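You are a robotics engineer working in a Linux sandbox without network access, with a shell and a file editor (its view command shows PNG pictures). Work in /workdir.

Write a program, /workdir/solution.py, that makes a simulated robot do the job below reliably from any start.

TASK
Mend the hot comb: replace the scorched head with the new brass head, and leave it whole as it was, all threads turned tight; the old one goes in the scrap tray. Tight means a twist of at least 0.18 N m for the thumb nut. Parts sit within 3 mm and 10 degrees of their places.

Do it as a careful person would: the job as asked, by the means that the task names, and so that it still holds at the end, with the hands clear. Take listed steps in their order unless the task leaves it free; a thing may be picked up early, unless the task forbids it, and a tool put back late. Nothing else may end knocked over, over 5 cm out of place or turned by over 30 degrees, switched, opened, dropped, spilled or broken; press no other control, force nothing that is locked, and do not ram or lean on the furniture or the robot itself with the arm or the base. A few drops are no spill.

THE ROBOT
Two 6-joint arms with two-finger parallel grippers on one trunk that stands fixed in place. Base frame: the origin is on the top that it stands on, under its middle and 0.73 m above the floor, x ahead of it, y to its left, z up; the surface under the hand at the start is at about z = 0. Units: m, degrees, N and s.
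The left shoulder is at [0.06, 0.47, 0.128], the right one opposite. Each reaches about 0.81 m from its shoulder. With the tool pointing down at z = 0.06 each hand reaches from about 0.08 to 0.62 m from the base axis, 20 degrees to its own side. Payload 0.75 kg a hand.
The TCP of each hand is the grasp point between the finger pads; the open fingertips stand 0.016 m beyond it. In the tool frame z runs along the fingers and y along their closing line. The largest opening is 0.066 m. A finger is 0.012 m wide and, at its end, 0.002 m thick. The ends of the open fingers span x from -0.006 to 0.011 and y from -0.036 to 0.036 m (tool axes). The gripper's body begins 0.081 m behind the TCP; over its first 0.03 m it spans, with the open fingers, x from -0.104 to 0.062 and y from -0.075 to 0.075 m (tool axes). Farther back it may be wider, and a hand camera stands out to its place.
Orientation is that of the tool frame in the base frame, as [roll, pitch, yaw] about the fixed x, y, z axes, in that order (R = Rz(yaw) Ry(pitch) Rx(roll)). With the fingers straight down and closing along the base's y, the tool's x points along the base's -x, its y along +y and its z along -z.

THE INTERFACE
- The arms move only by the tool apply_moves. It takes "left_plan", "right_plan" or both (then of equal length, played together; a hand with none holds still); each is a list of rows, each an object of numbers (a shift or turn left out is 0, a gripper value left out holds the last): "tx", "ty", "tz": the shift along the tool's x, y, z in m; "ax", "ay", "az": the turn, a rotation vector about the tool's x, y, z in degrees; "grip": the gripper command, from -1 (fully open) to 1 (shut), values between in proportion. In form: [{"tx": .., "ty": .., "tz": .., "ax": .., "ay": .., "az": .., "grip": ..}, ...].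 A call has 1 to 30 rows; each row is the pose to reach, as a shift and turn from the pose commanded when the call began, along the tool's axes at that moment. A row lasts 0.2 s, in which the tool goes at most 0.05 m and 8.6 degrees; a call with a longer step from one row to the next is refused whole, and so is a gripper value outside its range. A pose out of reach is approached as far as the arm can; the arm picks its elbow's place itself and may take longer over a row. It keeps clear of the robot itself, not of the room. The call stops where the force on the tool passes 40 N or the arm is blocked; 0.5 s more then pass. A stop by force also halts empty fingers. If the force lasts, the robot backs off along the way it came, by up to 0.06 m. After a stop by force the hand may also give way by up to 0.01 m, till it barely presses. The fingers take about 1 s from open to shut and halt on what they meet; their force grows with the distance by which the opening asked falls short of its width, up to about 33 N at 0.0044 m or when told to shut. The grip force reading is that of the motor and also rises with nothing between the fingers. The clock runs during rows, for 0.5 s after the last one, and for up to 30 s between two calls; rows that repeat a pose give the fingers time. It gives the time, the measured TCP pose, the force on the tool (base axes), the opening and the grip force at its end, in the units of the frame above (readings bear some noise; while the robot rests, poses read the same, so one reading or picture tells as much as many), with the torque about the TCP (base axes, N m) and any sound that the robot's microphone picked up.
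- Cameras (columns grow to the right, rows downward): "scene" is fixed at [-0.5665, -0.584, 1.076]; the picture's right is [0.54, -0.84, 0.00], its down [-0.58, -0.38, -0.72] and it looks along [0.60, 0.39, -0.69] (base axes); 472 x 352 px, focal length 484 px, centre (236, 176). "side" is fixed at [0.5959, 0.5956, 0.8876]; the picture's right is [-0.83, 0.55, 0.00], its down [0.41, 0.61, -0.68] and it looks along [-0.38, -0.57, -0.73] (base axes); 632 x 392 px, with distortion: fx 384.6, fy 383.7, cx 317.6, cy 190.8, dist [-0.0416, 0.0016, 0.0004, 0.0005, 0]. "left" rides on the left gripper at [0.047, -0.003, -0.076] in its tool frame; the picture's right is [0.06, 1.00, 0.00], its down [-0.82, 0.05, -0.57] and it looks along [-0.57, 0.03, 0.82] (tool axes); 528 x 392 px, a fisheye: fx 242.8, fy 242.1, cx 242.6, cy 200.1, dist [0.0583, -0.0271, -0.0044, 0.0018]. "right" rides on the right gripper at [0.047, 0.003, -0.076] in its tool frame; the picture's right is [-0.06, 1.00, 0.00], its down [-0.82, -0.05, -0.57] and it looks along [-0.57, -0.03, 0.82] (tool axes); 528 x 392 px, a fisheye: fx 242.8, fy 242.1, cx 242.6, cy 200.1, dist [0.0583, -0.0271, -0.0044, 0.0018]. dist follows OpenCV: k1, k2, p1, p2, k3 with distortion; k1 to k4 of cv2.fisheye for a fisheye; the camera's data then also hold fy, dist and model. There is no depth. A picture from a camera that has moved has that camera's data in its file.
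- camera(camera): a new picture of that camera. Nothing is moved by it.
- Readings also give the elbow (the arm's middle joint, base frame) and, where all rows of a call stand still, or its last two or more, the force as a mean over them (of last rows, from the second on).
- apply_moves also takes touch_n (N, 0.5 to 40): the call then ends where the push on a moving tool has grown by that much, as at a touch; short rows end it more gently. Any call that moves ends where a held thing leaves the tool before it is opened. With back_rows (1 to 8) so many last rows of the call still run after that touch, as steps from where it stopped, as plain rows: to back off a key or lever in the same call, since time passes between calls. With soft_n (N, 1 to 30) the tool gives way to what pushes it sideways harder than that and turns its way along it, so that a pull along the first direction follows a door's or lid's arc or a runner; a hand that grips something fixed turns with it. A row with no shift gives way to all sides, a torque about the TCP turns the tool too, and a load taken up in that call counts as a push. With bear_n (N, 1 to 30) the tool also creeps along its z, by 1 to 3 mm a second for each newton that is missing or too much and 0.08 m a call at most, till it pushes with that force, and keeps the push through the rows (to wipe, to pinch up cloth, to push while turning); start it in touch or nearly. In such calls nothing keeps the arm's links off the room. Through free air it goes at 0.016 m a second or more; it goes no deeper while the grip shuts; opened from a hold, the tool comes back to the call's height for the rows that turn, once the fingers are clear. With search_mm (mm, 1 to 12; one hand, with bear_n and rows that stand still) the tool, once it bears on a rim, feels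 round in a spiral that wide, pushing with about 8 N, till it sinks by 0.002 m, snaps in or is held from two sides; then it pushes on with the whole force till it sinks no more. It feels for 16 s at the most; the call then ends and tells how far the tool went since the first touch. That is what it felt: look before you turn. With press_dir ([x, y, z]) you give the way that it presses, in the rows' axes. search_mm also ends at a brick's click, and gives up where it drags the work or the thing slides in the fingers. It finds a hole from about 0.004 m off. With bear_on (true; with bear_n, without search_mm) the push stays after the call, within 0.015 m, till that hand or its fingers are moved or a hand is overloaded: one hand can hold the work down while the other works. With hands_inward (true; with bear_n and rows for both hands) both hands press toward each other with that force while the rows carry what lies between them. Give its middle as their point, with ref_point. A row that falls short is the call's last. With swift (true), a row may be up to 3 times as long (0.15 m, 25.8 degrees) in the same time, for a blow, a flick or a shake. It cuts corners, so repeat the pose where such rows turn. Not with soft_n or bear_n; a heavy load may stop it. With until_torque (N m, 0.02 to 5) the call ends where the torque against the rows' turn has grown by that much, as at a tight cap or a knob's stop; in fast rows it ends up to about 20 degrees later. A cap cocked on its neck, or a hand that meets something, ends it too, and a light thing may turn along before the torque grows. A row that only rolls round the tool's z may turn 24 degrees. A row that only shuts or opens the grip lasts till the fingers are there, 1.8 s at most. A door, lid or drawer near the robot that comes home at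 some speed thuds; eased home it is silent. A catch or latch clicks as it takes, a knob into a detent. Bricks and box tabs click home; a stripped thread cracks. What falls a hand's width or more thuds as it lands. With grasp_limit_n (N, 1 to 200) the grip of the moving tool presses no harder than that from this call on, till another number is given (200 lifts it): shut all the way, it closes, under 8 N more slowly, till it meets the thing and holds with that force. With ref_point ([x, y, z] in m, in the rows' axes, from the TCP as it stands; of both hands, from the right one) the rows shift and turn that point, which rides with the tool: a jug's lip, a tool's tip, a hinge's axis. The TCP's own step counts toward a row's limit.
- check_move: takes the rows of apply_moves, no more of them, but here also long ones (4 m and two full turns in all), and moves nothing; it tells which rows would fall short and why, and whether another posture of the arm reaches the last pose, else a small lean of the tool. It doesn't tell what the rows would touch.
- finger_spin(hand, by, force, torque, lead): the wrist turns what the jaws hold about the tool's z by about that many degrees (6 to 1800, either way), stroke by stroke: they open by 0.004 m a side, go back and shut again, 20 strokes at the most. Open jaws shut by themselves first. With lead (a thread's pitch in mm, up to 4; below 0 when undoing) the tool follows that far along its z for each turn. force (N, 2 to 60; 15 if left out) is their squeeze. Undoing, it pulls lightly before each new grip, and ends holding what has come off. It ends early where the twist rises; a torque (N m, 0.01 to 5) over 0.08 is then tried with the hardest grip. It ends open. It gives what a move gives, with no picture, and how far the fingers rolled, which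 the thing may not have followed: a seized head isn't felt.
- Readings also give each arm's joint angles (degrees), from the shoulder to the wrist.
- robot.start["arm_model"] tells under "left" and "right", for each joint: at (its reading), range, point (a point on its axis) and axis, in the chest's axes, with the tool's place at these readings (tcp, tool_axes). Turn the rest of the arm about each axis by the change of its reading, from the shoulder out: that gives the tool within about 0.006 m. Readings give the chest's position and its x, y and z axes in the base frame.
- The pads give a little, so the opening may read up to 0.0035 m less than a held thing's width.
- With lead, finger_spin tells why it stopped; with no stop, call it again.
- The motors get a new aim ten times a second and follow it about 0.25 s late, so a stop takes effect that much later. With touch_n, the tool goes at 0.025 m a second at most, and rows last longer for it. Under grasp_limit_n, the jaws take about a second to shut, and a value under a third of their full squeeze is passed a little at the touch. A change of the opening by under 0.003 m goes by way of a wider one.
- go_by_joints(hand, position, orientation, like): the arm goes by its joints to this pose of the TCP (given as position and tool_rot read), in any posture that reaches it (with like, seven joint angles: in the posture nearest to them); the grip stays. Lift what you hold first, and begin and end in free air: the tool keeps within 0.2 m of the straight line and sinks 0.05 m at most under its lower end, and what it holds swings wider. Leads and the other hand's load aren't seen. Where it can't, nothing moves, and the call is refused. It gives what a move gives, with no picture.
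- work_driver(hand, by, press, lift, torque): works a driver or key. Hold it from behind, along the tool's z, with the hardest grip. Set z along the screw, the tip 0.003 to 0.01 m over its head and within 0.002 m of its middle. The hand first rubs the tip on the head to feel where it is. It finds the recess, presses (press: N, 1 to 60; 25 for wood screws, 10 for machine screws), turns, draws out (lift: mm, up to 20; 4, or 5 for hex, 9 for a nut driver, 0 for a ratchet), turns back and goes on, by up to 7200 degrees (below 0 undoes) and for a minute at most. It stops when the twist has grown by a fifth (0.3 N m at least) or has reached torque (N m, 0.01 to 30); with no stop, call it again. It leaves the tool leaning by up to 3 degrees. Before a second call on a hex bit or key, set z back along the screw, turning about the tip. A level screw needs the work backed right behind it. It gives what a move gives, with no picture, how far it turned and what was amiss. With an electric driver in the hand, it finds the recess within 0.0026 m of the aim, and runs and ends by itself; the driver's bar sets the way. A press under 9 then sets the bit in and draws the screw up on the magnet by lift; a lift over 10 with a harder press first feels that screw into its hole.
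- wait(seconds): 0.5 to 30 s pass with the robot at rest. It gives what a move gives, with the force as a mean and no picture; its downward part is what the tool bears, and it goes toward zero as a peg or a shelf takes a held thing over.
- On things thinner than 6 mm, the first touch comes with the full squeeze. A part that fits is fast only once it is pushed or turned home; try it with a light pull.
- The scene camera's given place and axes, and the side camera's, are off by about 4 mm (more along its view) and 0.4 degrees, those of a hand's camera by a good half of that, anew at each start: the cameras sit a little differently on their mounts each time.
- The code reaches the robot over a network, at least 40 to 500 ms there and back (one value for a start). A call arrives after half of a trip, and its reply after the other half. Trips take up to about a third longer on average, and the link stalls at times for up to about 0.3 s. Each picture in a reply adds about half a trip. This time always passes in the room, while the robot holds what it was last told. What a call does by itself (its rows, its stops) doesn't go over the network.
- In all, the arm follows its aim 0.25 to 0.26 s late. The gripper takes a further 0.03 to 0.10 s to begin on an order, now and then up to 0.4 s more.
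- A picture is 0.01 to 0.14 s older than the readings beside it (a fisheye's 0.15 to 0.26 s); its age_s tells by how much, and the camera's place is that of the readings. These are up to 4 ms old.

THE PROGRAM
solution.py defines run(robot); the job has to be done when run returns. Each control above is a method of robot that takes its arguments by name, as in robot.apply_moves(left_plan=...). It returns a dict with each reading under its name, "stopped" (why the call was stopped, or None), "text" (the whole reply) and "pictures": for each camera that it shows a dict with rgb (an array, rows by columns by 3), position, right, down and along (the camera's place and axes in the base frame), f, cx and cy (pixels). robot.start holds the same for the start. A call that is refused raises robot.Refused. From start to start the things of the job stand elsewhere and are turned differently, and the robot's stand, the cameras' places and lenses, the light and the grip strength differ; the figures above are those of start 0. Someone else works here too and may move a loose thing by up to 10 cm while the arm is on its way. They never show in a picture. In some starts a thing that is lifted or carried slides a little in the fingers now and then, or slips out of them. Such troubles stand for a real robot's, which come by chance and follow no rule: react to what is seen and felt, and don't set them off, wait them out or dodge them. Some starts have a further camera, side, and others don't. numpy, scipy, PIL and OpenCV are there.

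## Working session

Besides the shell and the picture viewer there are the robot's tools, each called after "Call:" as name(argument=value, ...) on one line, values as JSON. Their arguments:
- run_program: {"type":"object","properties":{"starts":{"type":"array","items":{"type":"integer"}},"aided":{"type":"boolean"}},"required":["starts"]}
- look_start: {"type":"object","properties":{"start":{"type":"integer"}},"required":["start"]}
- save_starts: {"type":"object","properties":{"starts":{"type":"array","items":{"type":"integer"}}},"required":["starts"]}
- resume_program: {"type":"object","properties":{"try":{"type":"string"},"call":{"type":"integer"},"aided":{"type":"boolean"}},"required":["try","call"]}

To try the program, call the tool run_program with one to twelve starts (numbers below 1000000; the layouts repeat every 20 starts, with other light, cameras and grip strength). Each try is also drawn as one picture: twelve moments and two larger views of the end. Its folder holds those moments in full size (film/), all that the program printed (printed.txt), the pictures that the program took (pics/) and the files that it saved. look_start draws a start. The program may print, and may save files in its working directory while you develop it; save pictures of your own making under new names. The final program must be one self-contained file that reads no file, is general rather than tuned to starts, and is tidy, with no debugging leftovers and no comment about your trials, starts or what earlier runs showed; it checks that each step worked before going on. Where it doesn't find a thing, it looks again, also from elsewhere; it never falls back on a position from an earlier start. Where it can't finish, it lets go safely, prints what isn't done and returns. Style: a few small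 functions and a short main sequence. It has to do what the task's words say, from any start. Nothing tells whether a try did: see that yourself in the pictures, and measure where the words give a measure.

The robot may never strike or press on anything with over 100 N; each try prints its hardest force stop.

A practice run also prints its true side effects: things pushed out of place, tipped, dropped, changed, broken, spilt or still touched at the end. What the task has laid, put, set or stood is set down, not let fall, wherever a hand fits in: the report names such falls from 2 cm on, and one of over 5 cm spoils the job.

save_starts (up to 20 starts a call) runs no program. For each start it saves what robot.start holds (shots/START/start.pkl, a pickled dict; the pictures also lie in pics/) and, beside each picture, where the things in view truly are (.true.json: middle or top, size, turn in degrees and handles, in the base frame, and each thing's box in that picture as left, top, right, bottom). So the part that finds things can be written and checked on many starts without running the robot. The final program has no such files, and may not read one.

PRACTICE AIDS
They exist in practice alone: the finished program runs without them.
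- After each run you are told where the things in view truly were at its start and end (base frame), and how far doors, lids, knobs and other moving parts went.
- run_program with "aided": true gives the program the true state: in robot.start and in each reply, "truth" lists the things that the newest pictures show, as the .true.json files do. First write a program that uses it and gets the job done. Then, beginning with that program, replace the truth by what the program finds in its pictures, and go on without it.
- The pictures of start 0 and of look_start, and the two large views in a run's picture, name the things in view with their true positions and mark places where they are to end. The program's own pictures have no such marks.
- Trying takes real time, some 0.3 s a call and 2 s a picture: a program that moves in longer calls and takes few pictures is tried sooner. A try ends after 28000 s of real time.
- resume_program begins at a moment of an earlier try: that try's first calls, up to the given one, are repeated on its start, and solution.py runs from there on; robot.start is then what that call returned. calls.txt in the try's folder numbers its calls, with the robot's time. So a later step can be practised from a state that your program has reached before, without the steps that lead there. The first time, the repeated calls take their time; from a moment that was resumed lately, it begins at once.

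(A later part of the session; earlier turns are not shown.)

View /workdir/tmp/a.png

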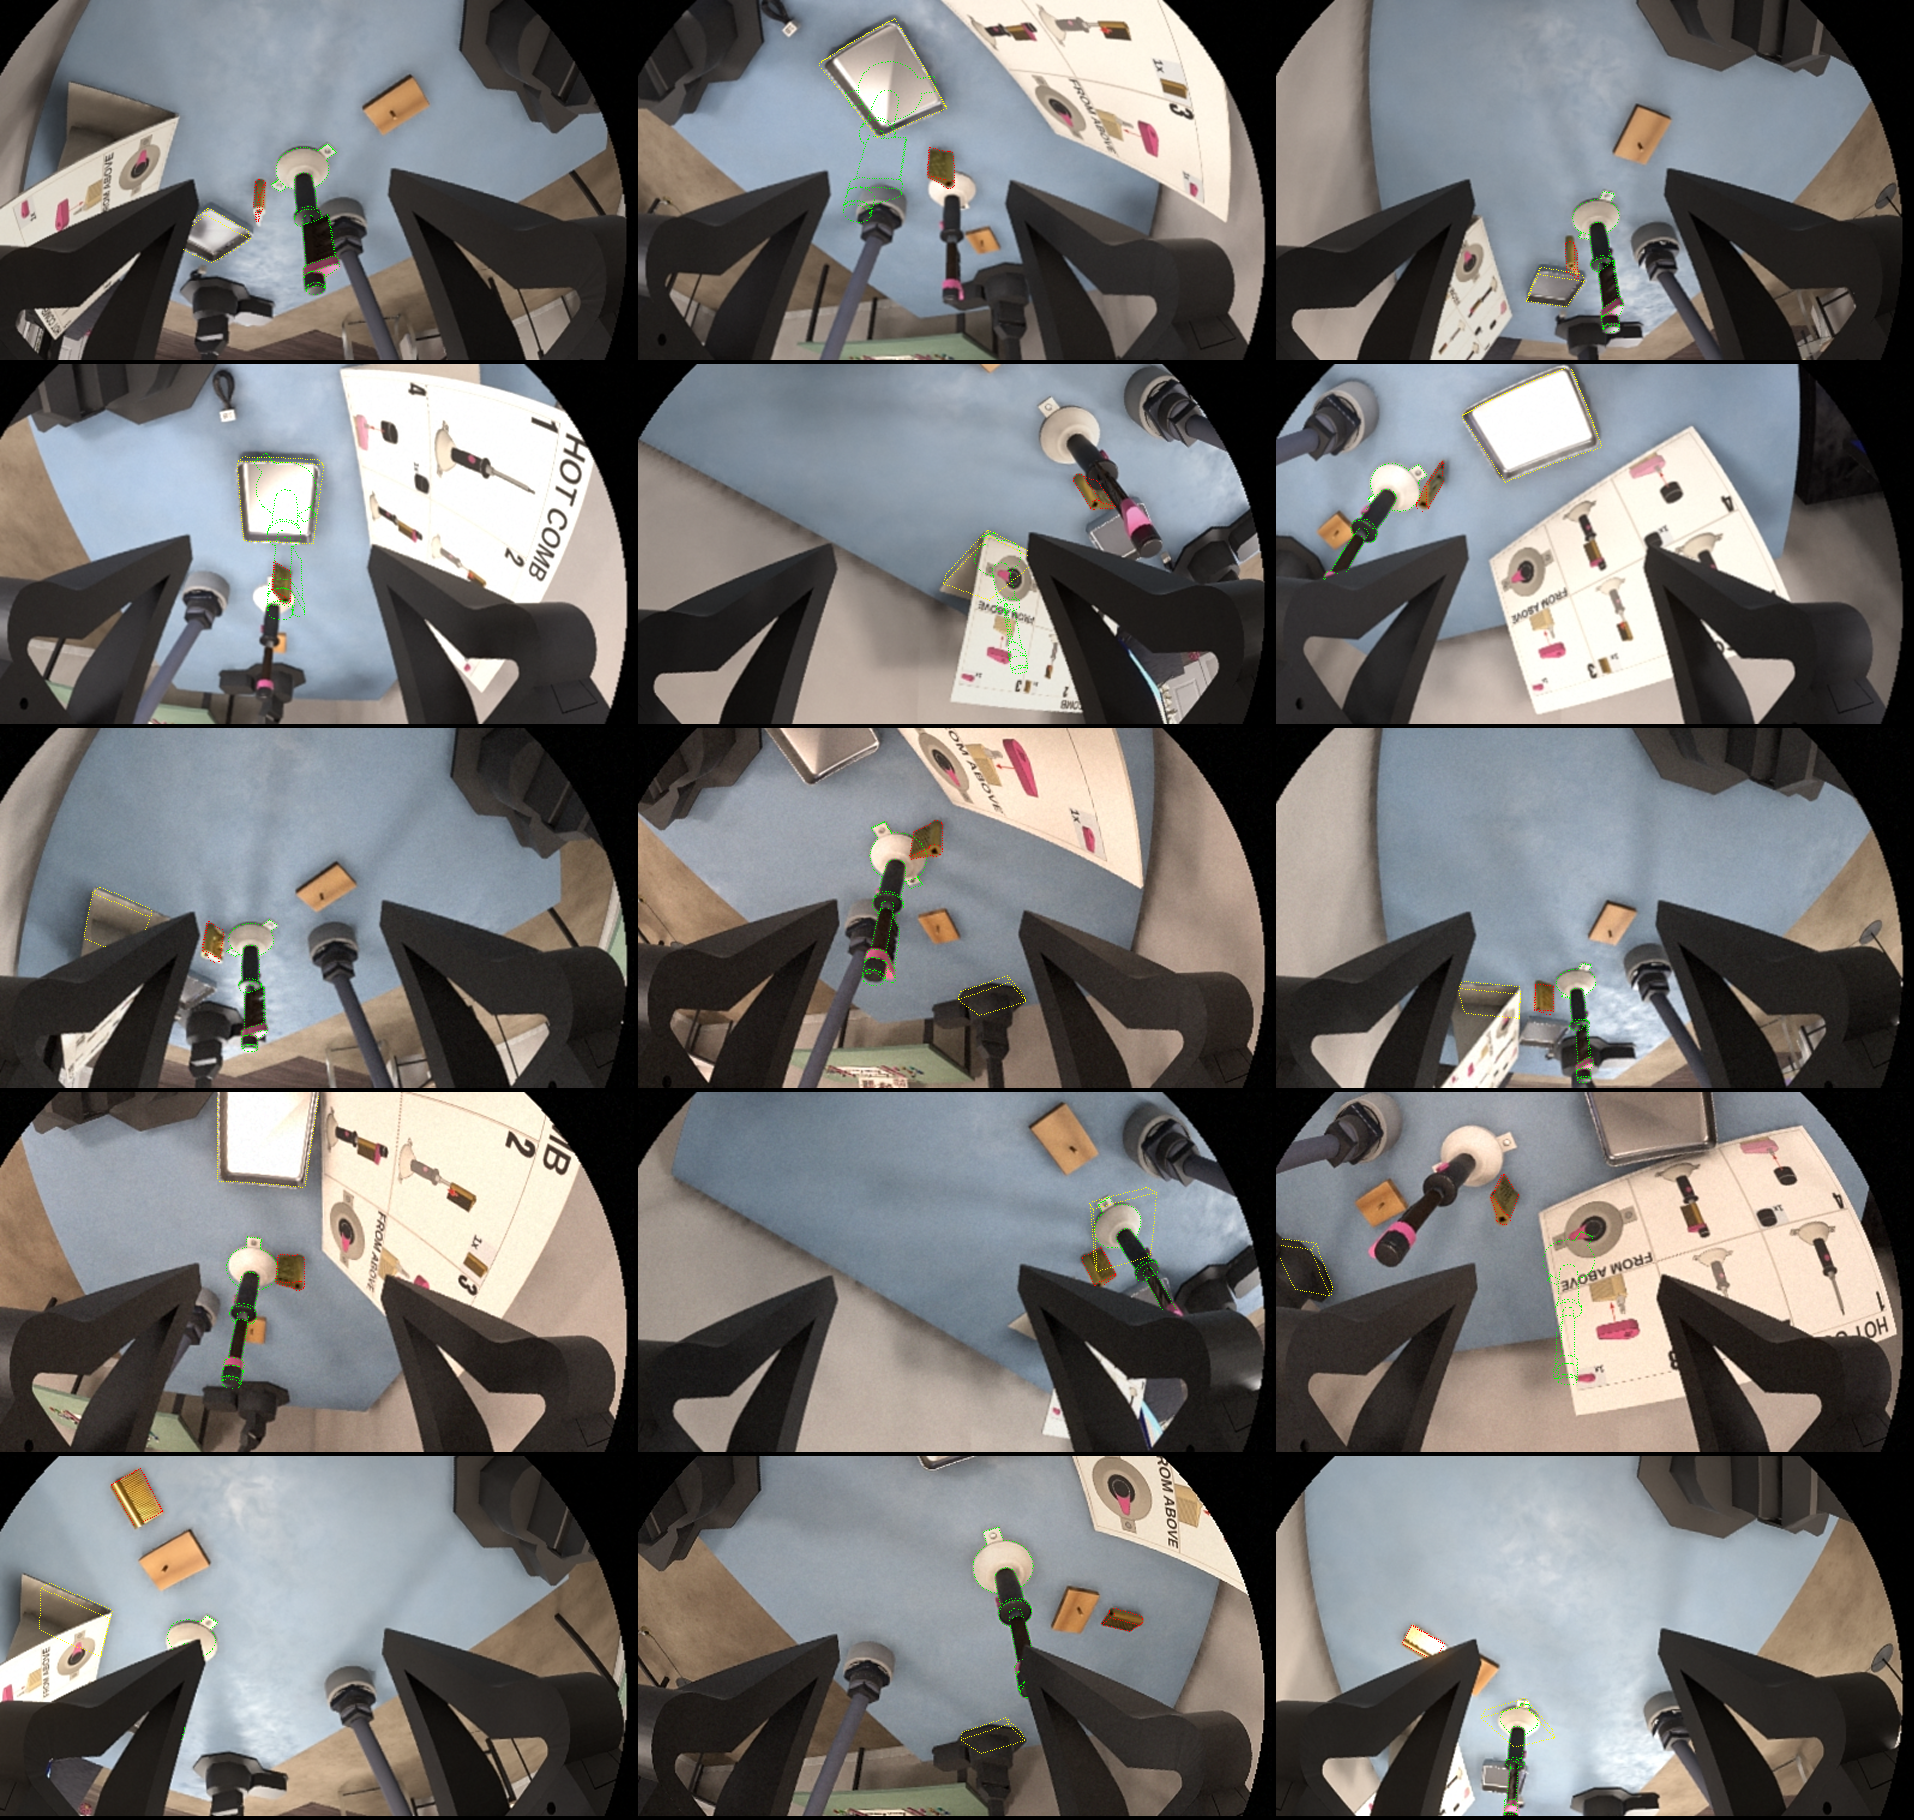

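```bash
cd /workdir; ls; ls dev tmp | head -100; cat dev/p1_geo.py dev/p2_fit.py
```

```text
dev
pics
runs
shots
solution.py
start0
tmp
dev:
__pycache__
build.py
exp_base.py
fit.py
geo.py
harness.py
p1_geo.py
p2_fit.py
p3_things.py
p4_hand.py
sol.py

tmp:
a.png
c1.py
c2.py
c3.py
d1.py
mont.py
obs7.pkl
scenes.png
shape.py
t1.py
t2.py
t3.py
t4.py
t5.py
t6.py
t7.py
t8.py
truth.py
u.py
util.py
"""Replaces the scorched head of the hot comb with the brass one. Lengths are in mm, angles in degrees, poses are 4 x 4."""
from itertools import product

import cv2
import numpy as np
from scipy import ndimage
from scipy.linalg import block_diag
from scipy.spatial import ConvexHull
from scipy.spatial.transform import Rotation

# ---------------------------------------------------------------- geometry

inv = np.linalg.inv
norm = np.linalg.norm


def shift(x=0.0, y=0.0, z=0.0):
    pose = np.zeros(np.broadcast(x, y, z).shape + (4, 4)) + np.eye(4)
    pose[..., 0, 3], pose[..., 1, 3], pose[..., 2, 3] = x, y, z
    return pose


def turn(axis, degrees):
    i, j = {'x': (1, 2), 'y': (2, 0), 'z': (0, 1)}[axis]
    pose = np.zeros(np.shape(degrees) + (4, 4)) + np.eye(4)
    pose[..., i, i] = pose[..., j, j] = np.cos(np.radians(degrees))
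    pose[..., j, i] = np.sin(np.radians(degrees))
    pose[..., i, j] = -pose[..., j, i]
    return pose


def frame(position, rotation):
    pose = shift(*position)
    pose[:3, :3] = rotation
    return pose


def nudge(step):
    """The pose that a step (shift and rotation vector) leads to."""
    return frame(step[:3], Rotation.from_rotvec(np.radians(step[3:])).as_matrix())


def step_of(pose):
    return np.r_[pose[:3, 3], Rotation.from_matrix(pose[:3, :3]).as_rotvec(degrees=True)]


def adjoint(pose):
    """Carries a small step in the axes of pose over to the outer axes."""
    axes = pose[:3, :3]
    return np.block([[axes, np.radians(np.cross(pose[:3, 3], axes.T).T)], [np.zeros((3, 3)), axes]])


def apply(pose, points):
    return np.asarray(points) @ np.swapaxes(pose[..., :3, :3], -1, -2) + (pose[:3, 3] if pose.ndim == 2 else pose[..., None, :3, 3])


def unit(v):
    return v / np.maximum(norm(v, axis=-1, keepdims=True), 1e-12)


def bearing(y, x):
    return np.degrees(np.arctan2(y, x))


def angle(cosine):
    return np.degrees(np.arccos(np.clip(cosine, -1, 1)))


def axes_of(pose):
    return frame((0, 0, 0), pose[:3, :3])


def aim(heading, lean):
    """Tool axes: fingers down, then leant so that they and the camera point toward heading."""
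    return turn('z', heading) @ turn('y', 180 - np.asarray(lean))


class Solid:
    """A convex body, from its corner points."""

    def __init__(self, points):
        self.points = np.asarray(points, float)
        hull = ConvexHull(self.points)
        face, corner = np.nonzero(hull.neighbors > np.arange(len(hull.neighbors))[:, None])
        sides = hull.equations[np.c_[face, hull.neighbors[face, corner]]]
        bend = np.sum(sides[:, 0, :3] * sides[:, 1, :3], axis=1)
        keep = bend < 0.99999
        self.ends = np.c_[hull.simplices[face, (corner + 1) % 3], hull.simplices[face, (corner + 2) % 3]][keep]
        self.sides, self.sharp = sides[keep], bend[keep] < 0.5
        self.planes = np.unique(hull.equations.round(5), axis=0)
        self.wire = np.vstack([np.linspace(a, b, int(norm(b - a) / 4) + 2) for a, b in self.points[self.ends]])

    def edges(self, eye):
        """End points of the outline and of the sharp edges that face the eye."""
        facing = self.sides @ np.r_[eye, 1] > 0
        return self.points[self.ends[(facing[:, 0] != facing[:, 1]) | (self.sharp & facing.all(axis=1))]]

    def holds(self, points):
        return (points @ self.planes[:, :3].T + self.planes[:, 3]).max(axis=1) < 0

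    def hides(self, eye, points):
        """Whether the sight lines from the eye to the points pass through this body."""
        gap = self.planes @ np.r_[eye, 1] + 0.3
        rate = (points - eye) @ self.planes[:, :3].T
        at = -gap / np.where(np.abs(rate) < 1e-9, 1e-9, rate)
        return np.where(rate < 0, at, 0).max(axis=1) < np.where(rate >= 0, at, 1).min(axis=1)


def lathe(*profile):
    angles = np.radians(np.arange(0, 360, 10))
    return Solid([(r * np.cos(a), r * np.sin(a), z) for r, z in profile for a in angles])


def prism(half_outline, z0, z1):
    return Solid([(x, side * y, z) for x, y in half_outline for side in (1, -1) for z in (z0, z1)])


def raised(solids, z):
    return [Solid(solid.points + (0, 0, z)) for solid in solids]


# ---------------------------------------------------------------- pictures

CORNER = np.array([-80.0, -520.0])


def camera_pose(picture):
    axes = Rotation.from_matrix(np.c_[picture['right'], picture['down'], picture['along']]).as_matrix()
    return frame(1000 * np.asarray(picture['position']), axes)


def table_grid(cell):
    """Points of the table top round the work place, a cell apart."""
    return np.moveaxis(np.mgrid[CORNER[0]:680:cell, CORNER[1]:520:cell, 0:1], 0, -1)[:, :, 0].astype(np.float32)


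class View:
    """A picture of a hand's fisheye camera."""

    def __init__(self, hand, picture):
        self.hand, self.rgb = hand, np.asarray(picture['rgb'])
        self.read = camera_pose(picture) @ inv(hand.given_mount)
        self.lens = np.array([[picture['f'], 0, picture['cx']], [0, picture.get('fy', picture['f']), picture['cy']], [0, 0, 1]], float)
        self.dist = np.asarray(picture['dist'], float)
        self.image = cv2.GaussianBlur(np.sqrt(self.rgb.astype(np.float32) + 8), (0, 0), 0.6)
        self.width = hand.width
        self.load = [(hand.part.solids, hand.held)] if hand.part else []

    @property
    def pose(self):
        return self.hand.corrected(self.read) @ self.hand.mount

    @property
    def blockers(self):
        """The hand and what it holds, as (solids, pose in camera axes)."""
        tool = inv(self.hand.mount)
        return [(fingers(self.width) + knuckles(self.width), tool)] + [(solids, tool @ held) for solids, held in self.load]

    def pixels(self, points):
        """Where points (camera axes) appear."""
        r = np.maximum(norm(points[..., :2], axis=-1, keepdims=True), 1e-9)
        off = np.minimum(np.arctan2(r, points[..., 2:]), 1.4)
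        return points[..., :2] / r * off * np.polyval(np.r_[self.dist[::-1], 1], off ** 2) * np.diag(self.lens)[:2] + self.lens[:2, 2]

    def within(self, pixels):
        inside = np.all((pixels > 3) & (pixels < np.array(self.rgb.shape[1::-1]) - 4), axis=-1)
        return inside & (norm(pixels - self.lens[:2, 2], axis=-1) < 1.08 * self.lens[0, 0])

    def sample(self, pixels):
        pixels = pixels.astype(np.float32)
        return cv2.remap(self.image, pixels[..., 0], pixels[..., 1], cv2.INTER_LINEAR, borderMode=cv2.BORDER_REPLICATE)

    def shown(self, blockers):
        """The pixels that no blocker covers."""
        mask = self.within(np.dstack(np.mgrid[:len(self.rgb), :self.rgb.shape[1]][::-1])).astype(np.uint8)
        for solids, pose in blockers:
            for solid in solids:
                cv2.fillConvexPoly(mask, cv2.convexHull(self.pixels(apply(pose, solid.wire)).round().astype(np.int32)), 0)
        return cv2.erode(mask, np.ones((5, 5))) > 0

    def colours(self):
        """Blueness, greenness and brightness of each pixel, against those of the table: the bluest thing at the work place."""
        red, green, blue = np.moveaxis(np.log(cv2.GaussianBlur(self.rgb.astype(np.float32), (0, 0), 0.7) + 12), -1, 0)
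        tints = np.dstack([blue - red, green - (red + blue) / 2, (red + green + blue) / 3])
        near = table_grid(5)[15:-15, 15:-15]
        samples = self.flatten(tints, near)[self.flatten(self.shown(self.blockers), near) > 0.99]
        bluest = samples[samples[:, 0] > np.percentile(samples[:, 0], 90) - 0.06] if len(samples) else np.zeros((1, 3))
        return np.moveaxis(tints - np.median(bluest, axis=0), -1, 0)

    def flatten(self, image, points):
        """What an image of this view holds at a grid of points (base frame); 0 outside the picture."""
        pixels = self.pixels(apply(inv(self.pose), points)).astype(np.float32)
        return cv2.remap(image.astype(np.float32), pixels[..., 0], pixels[..., 1], cv2.INTER_LINEAR)


def outline(view, solids, pose, blockers=(), spacing=2.0):
    """Points along the visible edges of solids at pose (camera axes), and the edges' normals in the picture."""
    eye = inv(pose)[:3, 3]
    edges = [solid.edges(eye) for solid in solids]
    owner = np.repeat(np.arange(len(solids)), [len(e) for e in edges])
    ends = np.vstack(edges)
    length = np.minimum(norm(np.diff(view.pixels(apply(pose, ends)), axis=1)[:, 0], axis=1), 400)
    run = np.cumsum(length)
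    marks = np.arange(spacing / 2, run[-1], spacing)
    index = np.searchsorted(run, marks)
    along = ends[index, 1] - ends[index, 0]
    points = ends[index, 0] + along * ((run[index] - marks) / length[index])[:, None]
    inward = points + 0.5 * unit(np.array([solid.points.mean(axis=0) for solid in solids])[owner[index]] - points)
    seen = apply(pose, points)
    pixels = view.pixels(seen)
    keep = view.within(pixels)
    for k, solid in enumerate(solids):
        keep &= ~solid.hides(eye, points) & ~(solid.holds(inward) & (owner[index] != k))
    for others, place in blockers:
        for solid in others:
            keep &= ~solid.hides(inv(place)[:3, 3], apply(inv(place), seen))
    tangent = unit(view.pixels(apply(pose, points + unit(along) * 0.1)) - pixels)
    return points[keep], tangent[keep][:, ::-1] * [1, -1]


def nearest_edges(view, pixels, normals, reach):
    """Offset along each normal to the likeliest edge within reach (px), how distinct it is, and which side is brighter."""
    steps = np.arange(-reach - 1.5, reach + 1.51, 0.5)
    line = pixels[:, None] + normals[:, None] * steps[:, None]
    across = normals[:, None, ::-1] * [1, -1]
    profile = sum(view.sample(line + k * across) for k in (-1, 0, 1)) / 3
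    change = profile[:, 4:] - profile[:, :-4]
    slope = norm(change, axis=2)
    before, here, after = slope[:, :-2], slope[:, 1:-1], slope[:, 2:]
    steps = steps[3:-3]
    merit = here / (here + 1.5) * ((here >= before) & (here > after)) * np.exp(-(steps / reach) ** 2)
    best = np.arange(len(pixels)), merit.argmax(axis=1)
    fine = 0.25 * (before[best] - after[best]) / np.minimum(before[best] - 2 * here[best] + after[best], -1e-6)
    distinct = np.clip((here[best] - 0.35) / 1.2, 0, 1) * (merit[best] > 0)
    return steps[best[1]] + np.clip(fine, -0.25, 0.25), distinct, np.tanh(change[:, 1:-1][best].sum(axis=1) / 8)


def refine(view, solids, guess, root, blockers=(), start=None, reaches=(7, 5, 4, 3, 2.5, 2, 2)):
    """Fits guess @ nudge(root @ x) to the picture's edges, with x expected near 0, give or take 1.

    Returns the share of the outline that the picture confirms, the pose, x and its covariance."""
    x = np.zeros(7)
    if start is not None:
        x[:6] = np.linalg.solve(root, step_of(inv(guess) @ start))
    for reach in reaches:
        pose = guess @ nudge(root @ x[:6])
        points, normals = outline(view, solids, pose, blockers)
        if len(points) < 12:
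            return 0.0, guess, np.zeros(6), np.eye(6)
        pixels = view.pixels(apply(pose, points))
        offset, distinct, brighter = nearest_edges(view, pixels, normals, reach)
        moved = np.array([view.pixels(apply(guess @ nudge(root @ (x[:6] + d)), points)) for d in np.eye(6) * 1e-3])
        bloom = 0.3 * brighter
        jacobian = np.c_[np.sum((moved - pixels) * normals, axis=2).T / 1e-3, bloom]
        offset, step = offset - bloom * x[6], np.zeros(7)
        for scale in (reach / 2, reach / 3, reach / 4):
            weight = distinct / (1 + ((offset - jacobian @ step) / scale) ** 2) ** 2 / (2.5 * scale) ** 2
            cov = inv(jacobian.T * weight @ jacobian + np.eye(7))
            step = cov @ (jacobian.T * weight @ offset - x)
        x = x + step
    return np.mean(distinct * np.exp(-(offset - jacobian @ step) ** 2)), guess @ nudge(root @ x[:6]), x[:6], cov[:6, :6]


def spot(view, thing, blockers):
    """Resting poses of a thing whose silhouette matches a patch of its colour, as (match, pose), the best first."""
    cell, eye = 2.0, view.pose[:3, 3]
    signed = np.where(thing.colour(*view.colours()), 1, np.where(view.rgb.min(axis=2) > 235, 0, -1)) * view.shown(blockers)
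    flat = view.flatten(signed, table_grid(cell))
    size = thing.size / cell
    patches = cv2.GaussianBlur(flat, (0, 0), size / 4) - 0.7 * cv2.GaussianBlur(flat, (0, 0), size)
    peaks = np.argwhere((patches == ndimage.maximum_filter(patches, int(size))) & (cv2.GaussianBlur(flat, (0, 0), size / 8) > 0.2))
    found = []
    for peak in sorted(peaks, key=lambda at: -patches[tuple(at)])[:4]:
        for stance, heading in product(thing.stances, range(0, 360, thing.heading_step)):
            pose = turn('z', heading) @ stance
            middle = apply(pose, thing.middle)
            shrink = 1 - middle[2] / eye[2]
            pose = shift(*(eye[:2] + (CORNER + peak * cell - eye[:2]) * shrink - middle[:2])) @ pose
            sights = [apply(pose, solid.points) - eye for solid in thing.patch]
            shadows = [(eye[:2] + s[:, :2] * eye[2] / np.maximum(-s[:, 2:], eye[2] / 4) - CORNER) / cell for s in sights]
            match, offset = match_silhouette(flat, shadows)
            found.append((match, shift(*(offset * cell * shrink)) @ pose))
    return sorted(found, key=lambda item: -item[0])


def match_silhouette(flat, shadows, rim=4, play=7):
    """How well (up to 1) the convex shadows cover a patch in flat and no more, and the shift in cells at which they do."""
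    low = np.vstack(shadows).min(axis=0).astype(int) - rim - 1
    inside = np.zeros(np.vstack(shadows).max(axis=0).astype(int) + rim + 2 - low, np.uint8)
    for shadow in shadows:
        cv2.fillConvexPoly(inside, cv2.convexHull(((shadow - low)[:, ::-1] * 8).round().astype(np.int32)), 1, shift=3)
    around = cv2.dilate(inside, np.ones((2 * rim + 1, 2 * rim + 1))) - inside
    template = (inside / inside.sum() - around / around.sum()).astype(np.float32) / 2
    window = cv2.warpAffine(flat, np.c_[np.eye(2), play - low[::-1]], tuple(int(n) + 2 * play for n in inside.shape[::-1]))
    matches = cv2.matchTemplate(window, template, cv2.TM_CCORR)
    return matches.max(), np.array(np.unravel_index(matches.argmax(), matches.shape)) - play
```

```bash
cd /workdir; cat dev/p3_things.py dev/p4_hand.py dev/harness.py dev/build.py; cat solution.py
```

```text
# ---------------------------------------------------------------- the things

class Belief:
    """A Kalman filter over the errors of the arms' readings and over the places of things."""

    def __init__(self):
        self.mean, self.cov = np.zeros(0), np.zeros((0, 0))

    def add(self, spread):
        self.mean = np.r_[self.mean, np.zeros(len(spread))]
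        self.cov = block_diag(self.cov, np.diag(np.square(spread)))
        return slice(len(self.mean) - len(spread), len(self.mean))

    def learn(self, view, thing, solids, blockers, start=None, least=0.45):
        """Takes in where a picture shows a thing. Returns how much of its outline is there; under least nothing is learnt."""
        hand, pose = view.hand, thing.pose
        effect = np.zeros((6, len(self.mean)))
        effect[:, thing.slot] = adjoint(inv(axes_of(pose)))
        effect[:, hand.slot] = -adjoint(inv(pose) @ hand.corrected(view.read)) @ hand.error_terms(view.read)
        root = np.linalg.cholesky(effect @ self.cov @ effect.T + np.diag(np.square([0.15, 0.15, 0.4, 0.1, 0.1, 0.2])))
        score, _, x, cov = refine(view, solids, inv(view.pose) @ pose, root, blockers, start)
        if score < least or norm(x) > 7:
            return min(score, least / 2)
        gain = self.cov @ effect.T @ inv(root).T
        self.mean = self.mean + gain @ x
        self.cov = self.cov - gain @ (np.eye(6) - cov) @ gain.T
        return score


class Thing:
    """Something to be found: its shape, its colour and the ways in which it can rest on the table."""

    def __init__(self, belief, name, solids, colour, leans=(np.eye(4),), patch=None, heading_step=15):
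        self.belief, self.name, self.solids, self.colour = belief, name, solids, colour
        self.patch, self.heading_step = patch or solids, heading_step
        self.points = np.vstack([solid.points for solid in self.patch])
        self.middle = (self.points.min(axis=0) + self.points.max(axis=0)) / 2
        self.size = np.sort(np.ptp(self.points, axis=0))[1:].mean()
        self.stances = [shift(z=-apply(lean, self.points)[:, 2].min()) @ lean for lean in leans]
        self.guess = self.slot = None

    def put(self, pose, spread=(15, 15, 0.3, 0.5, 0.5, 15)):
        self.guess, self.slot = pose, self.belief.add(spread)

    @property
    def pose(self):
        return shift(*self.guess[:3, 3]) @ nudge(self.belief.mean[self.slot]) @ axes_of(self.guess)


def fingers(width):
    corners = np.array([(8.4, 0, 15.5), (-1.75, 0, 15.5), (8.4, 1, 15.5), (-1.75, 1, 15.5),
                        (-26.2, 6.8, -52), (19.2, 25.7, -40), (19.2, 5.6, -40), (-26.2, 28, -52)]) + (0, width / 2, 0)
    return [Solid(corners * (1, side, 1)) for side in (1, -1)]


def knuckles(width):
    return [Solid(list(product((-35, 22), side * (width / 2 + np.array([4, 40])), (-38, -75)))) for side in (1, -1)]


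def bores(height):
    return [prism([(3.75, 3.45), (-3.9, 5.5)], z - 0.02, z + 0.02) for z in (-0.6, height + 0.6)]


# The comb's own axes: the origin is on its rod's axis, x runs along the teeth, z up.
FOOT = [lathe((46.2, 0), (46.2, 6), (26.3, 29.3)), prism([(-66.3, 12), (66.3, 12)], 0, 1)]
HANDLE = [lathe((15.3, 29.5), (16.7, 60), (16.4, 85), (14.2, 113.7)), lathe((20.9, 113.7), (20.9, 118.9)), lathe((8.3, 118.9), (8.3, 135))]
ROD = [prism([(3.7, 3.4), (-3.8, 5.1)], 135, 218), lathe((2.8, 218), (2.8, 228), (2.2, 231))]
HEAD = [lathe((9.25, 0), (9.25, 72)), prism([(6, 6.15), (36, 1.63)], 0, 72)]
GUARD = [Solid(np.vstack([lathe((13.43, 0), (13.43, 12)).points, prism([(34.5, 5.85), (37.3, 3.97), (38.5, 1.2)], 0, 12).points]))]
NUT = [lathe((13.0, 0), (13.0, 16)), lathe((12.0, 16), (12.0, 20))]
TRAY = [Solid(np.vstack([prism([(-70, 55), (70, 55)], 0, 1).points, prism([(-75, 60), (75, 60)], 24, 25).points]))]


def white(blue, green, light):
    return (blue < -0.15) & (blue > -0.5) & (np.abs(green) < 0.1) & (light > -0.25)


def grey(blue, green, light):
    return (blue < -0.06) & (blue > -0.5) & (np.abs(green) < 0.1)


def black(blue, green, light):
    return grey(blue, green, light) & (light < -0.4)


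def brown(blue, green, light):
    return (blue < -0.15) & (green > -0.1) & (light < -0.6)


def brassy(blue, green, light):
    return (blue < -0.45) & (green > 0.15 * (-blue - 0.2))


def pink(blue, green, light):
    return green < -0.2


# ---------------------------------------------------------------- the arms

UPPER_ARM, FOREARM, TOOL = 305.9, 300.0, 200.0
JOINT_AXES = 'zyyzyz'
STILL = np.zeros(6)


class Mishap(Exception):
    """A step did not work."""


class Hand:
    """An arm with its gripper and camera. Poses called read are those of the motors; the others are true ones."""

    def __init__(self, robot, side, belief):
        self.robot, self.side, self.belief, self.reading = robot, side, belief, robot.start
        self.sign = 1 if side == 'left' else -1
        self.shoulder = 1000 * (np.array(robot.start['chest position']) + robot.start['arm_model'][side]['point'][1])
        self.given_mount = self.mount = inv(self.read) @ camera_pose(robot.start['pictures'][side])
        self.slot = belief.add([2] * 12 + [1] * 2 + [3] * 3 + [0.5] * 3 + [0.3] * 3)
        self.looked_from = self.joints(self.read)
        self.part = self.held = None

    @property
    def read(self):
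        axes = Rotation.from_euler('xyz', self.reading[self.side + '_tool_rot'], degrees=True).as_matrix()
        return frame(1000 * np.array(self.reading[self.side + '_position']), axes)

    @property
    def pose(self):
        return self.corrected(self.read)

    @property
    def width(self):
        return 1000 * self.reading[self.side + '_grip_width']

    def span(self, pose):
        """From the shoulder to the wrist."""
        return pose[..., :3, 3] - TOOL * pose[..., :3, 2] - self.shoulder

    def joints(self, pose):
        span = self.span(pose)
        length = norm(span, axis=-1)
        heading, slope = bearing(span[..., 1], span[..., 0]), angle(span[..., 2] / length)
        upper = slope - angle((UPPER_ARM ** 2 + length ** 2 - FOREARM ** 2) / (2 * UPPER_ARM * length))
        fore = slope + angle((FOREARM ** 2 + length ** 2 - UPPER_ARM ** 2) / (2 * FOREARM * length))
        wrist = turn('y', -fore) @ turn('z', -heading) @ pose
        return np.stack([heading, upper, fore - upper, bearing(wrist[..., 1, 2], wrist[..., 0, 2]),
                         angle(wrist[..., 2, 2]), bearing(wrist[..., 2, 1], -wrist[..., 2, 0])], axis=-1)

    def links(self, joints):
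        poses = [shift(*self.shoulder)]
        for axis, length, degrees in zip(JOINT_AXES, (0, 0, UPPER_ARM, FOREARM, 0, 0), np.moveaxis(joints, -1, 0)):
            poses.append(poses[-1] @ shift(z=length) @ turn(axis, degrees))
        return poses[1:]

    def error_terms(self, read):
        """How the tool strays from its reading with each joint's offset and scale, with sag, and with shifts of base and tool."""
        joints = self.joints(read)
        links = self.links(joints)
        turns = np.array([adjoint(inv(read) @ link)[:, 3 + 'xyz'.index(axis)] for axis, link in zip(JOINT_AXES, links)]).T
        levers = [norm(read[:2, 3] - link[:2, 3]) / 400 for link in links[1:3]]
        usual = np.array([-55 * self.sign, 10, 70, 0, 80, 0])
        return np.c_[turns, turns * (joints - usual) / 100, turns[:, 1:3] * levers, adjoint(inv(axes_of(read)))[:, :3], np.eye(6)]

    def corrected(self, read):
        return read @ nudge(self.error_terms(read) @ self.belief.mean[self.slot])

    def read_for(self, pose):
        read = pose
        for _ in range(3):
            read = pose @ inv(self.corrected(read)) @ read
        return read

    def look(self):
        view = View(self, self.robot.camera(camera=self.side)['pictures'][self.side])
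        joints, offsets = self.joints(view.read), np.arange(6) + self.slot.start
        self.belief.cov[offsets, offsets] += 0.03 ** 2 + 0.1 ** 2 * np.abs(joints - self.looked_from) / 30
        self.looked_from = joints
        return view

    def calibrate(self, views):
        """Finds where the camera sits from where it shows the fingers."""
        tool = inv(self.given_mount)
        fits = [refine(view, fingers(view.width), tool, np.diag([2, 2, 2, 0.05, 0.05, 0.05]), [(knuckles(view.width), tool)],
                       reaches=(12, 9, 6, 4, 3, 2, 2))[1] for view in views]
        self.mount = inv(tool @ nudge(np.median([step_of(inv(tool) @ fit) for fit in fits], axis=0)))

import pickle, sys, traceback, os
class Done(BaseException): pass
class Refused(Exception): pass
class Tape:
    """wraps the robot: records; optionally replays `upto` calls of an older tape first"""
    def __init__(s, robot=None, old=None, upto=None):
        s.robot=robot; s.Refused=robot.Refused if robot else Refused
        s.old=pickle.load(open(old,'rb')) if old else []
        if upto is not None:
            keep=[];n=0
            for e in s.old:
                if e[0]!='start' and not isinstance(e[2],str):
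                    n+=1
                    if n>upto: break
                keep.append(e)
            s.old=keep
        s.start=s.old[0][2] if old else robot.start
        s.tape=[('start',None,s.start)]; s.truth={}; s.note(s.start)
    def note(s,r):
        for t in r.get('truth') or []: s.truth[t['name']]=dict(t,at=len(s.tape)-1)
    @property
    def n(s): return len(s.tape)-1
    def __getattr__(s,name):
        if name[0]=='_': raise AttributeError(name)
        def call(**kw):
            i=len(s.tape)
            if i<len(s.old):
                e=s.old[i]
                if e[0]!=name: print('REPLAY MISMATCH at',i,e[0],name); raise Done()
                r=e[2]
            elif s.robot is None: raise Done()
            else:
                try: r=getattr(s.robot,name)(**kw)
                except s.Refused as e: r=str(e)
            s.tape.append((name,kw,r))
            if isinstance(r,str): raise s.Refused(r)
            s.note(r); return r
        return call
    def save(s): pickle.dump(s.tape,open('tape.pkl','wb'))
def taped(fn,robot,old=None,upto=None):
    t=Tape(robot,old,upto)
    try: fn(t)
    except Done: print('tape ended at',t.n)
    finally:
        if robot: t.save()
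    return t
import glob
open('/workdir/dev/sol.py','w').write(''.join(open(f).read() for f in sorted(glob.glob('/workdir/dev/p[0-9]_*.py'))))
import sys; sys.path.insert(0,'/workdir/dev')
from sol import *
from harness import taped
KEYS=('tx','ty','tz','ax','ay','az')
def pose(r,h): return frame(1000*np.array(r[h+'_position']),Rotation.from_euler('xyz', r[h + '_tool_rot'], degrees=True).as_matrix())
def main(robot):
    r=robot.start
    def go(r,T):
        x={h:step_of(inv(pose(r,h))@T[h]) for h in T}
        n=int(max(max(np.ceil(norm(v[:3])/45),np.ceil(norm(v[3:])/8)) for v in x.values()))
        return robot.apply_moves(**{h+'_plan':[dict(zip(KEYS,map(float,v*[.001,.001,.001,1,1,1]*min(1,(i+1)/n)))) for i in range(n+1)] for h,v in x.items()})
    for x,y,z,az,t in [(320,230,350,130,20),(250,370,350,100,15),(170,250,350,35,20)]:
        r=go(r,{h:shift(x,s*y,z)@aim(-s*az,t) for h,s in (('left',1),('right',-1))})
        for h in ('right','left'): robot.camera(camera=h)
def run(robot): taped(main,robot)
```

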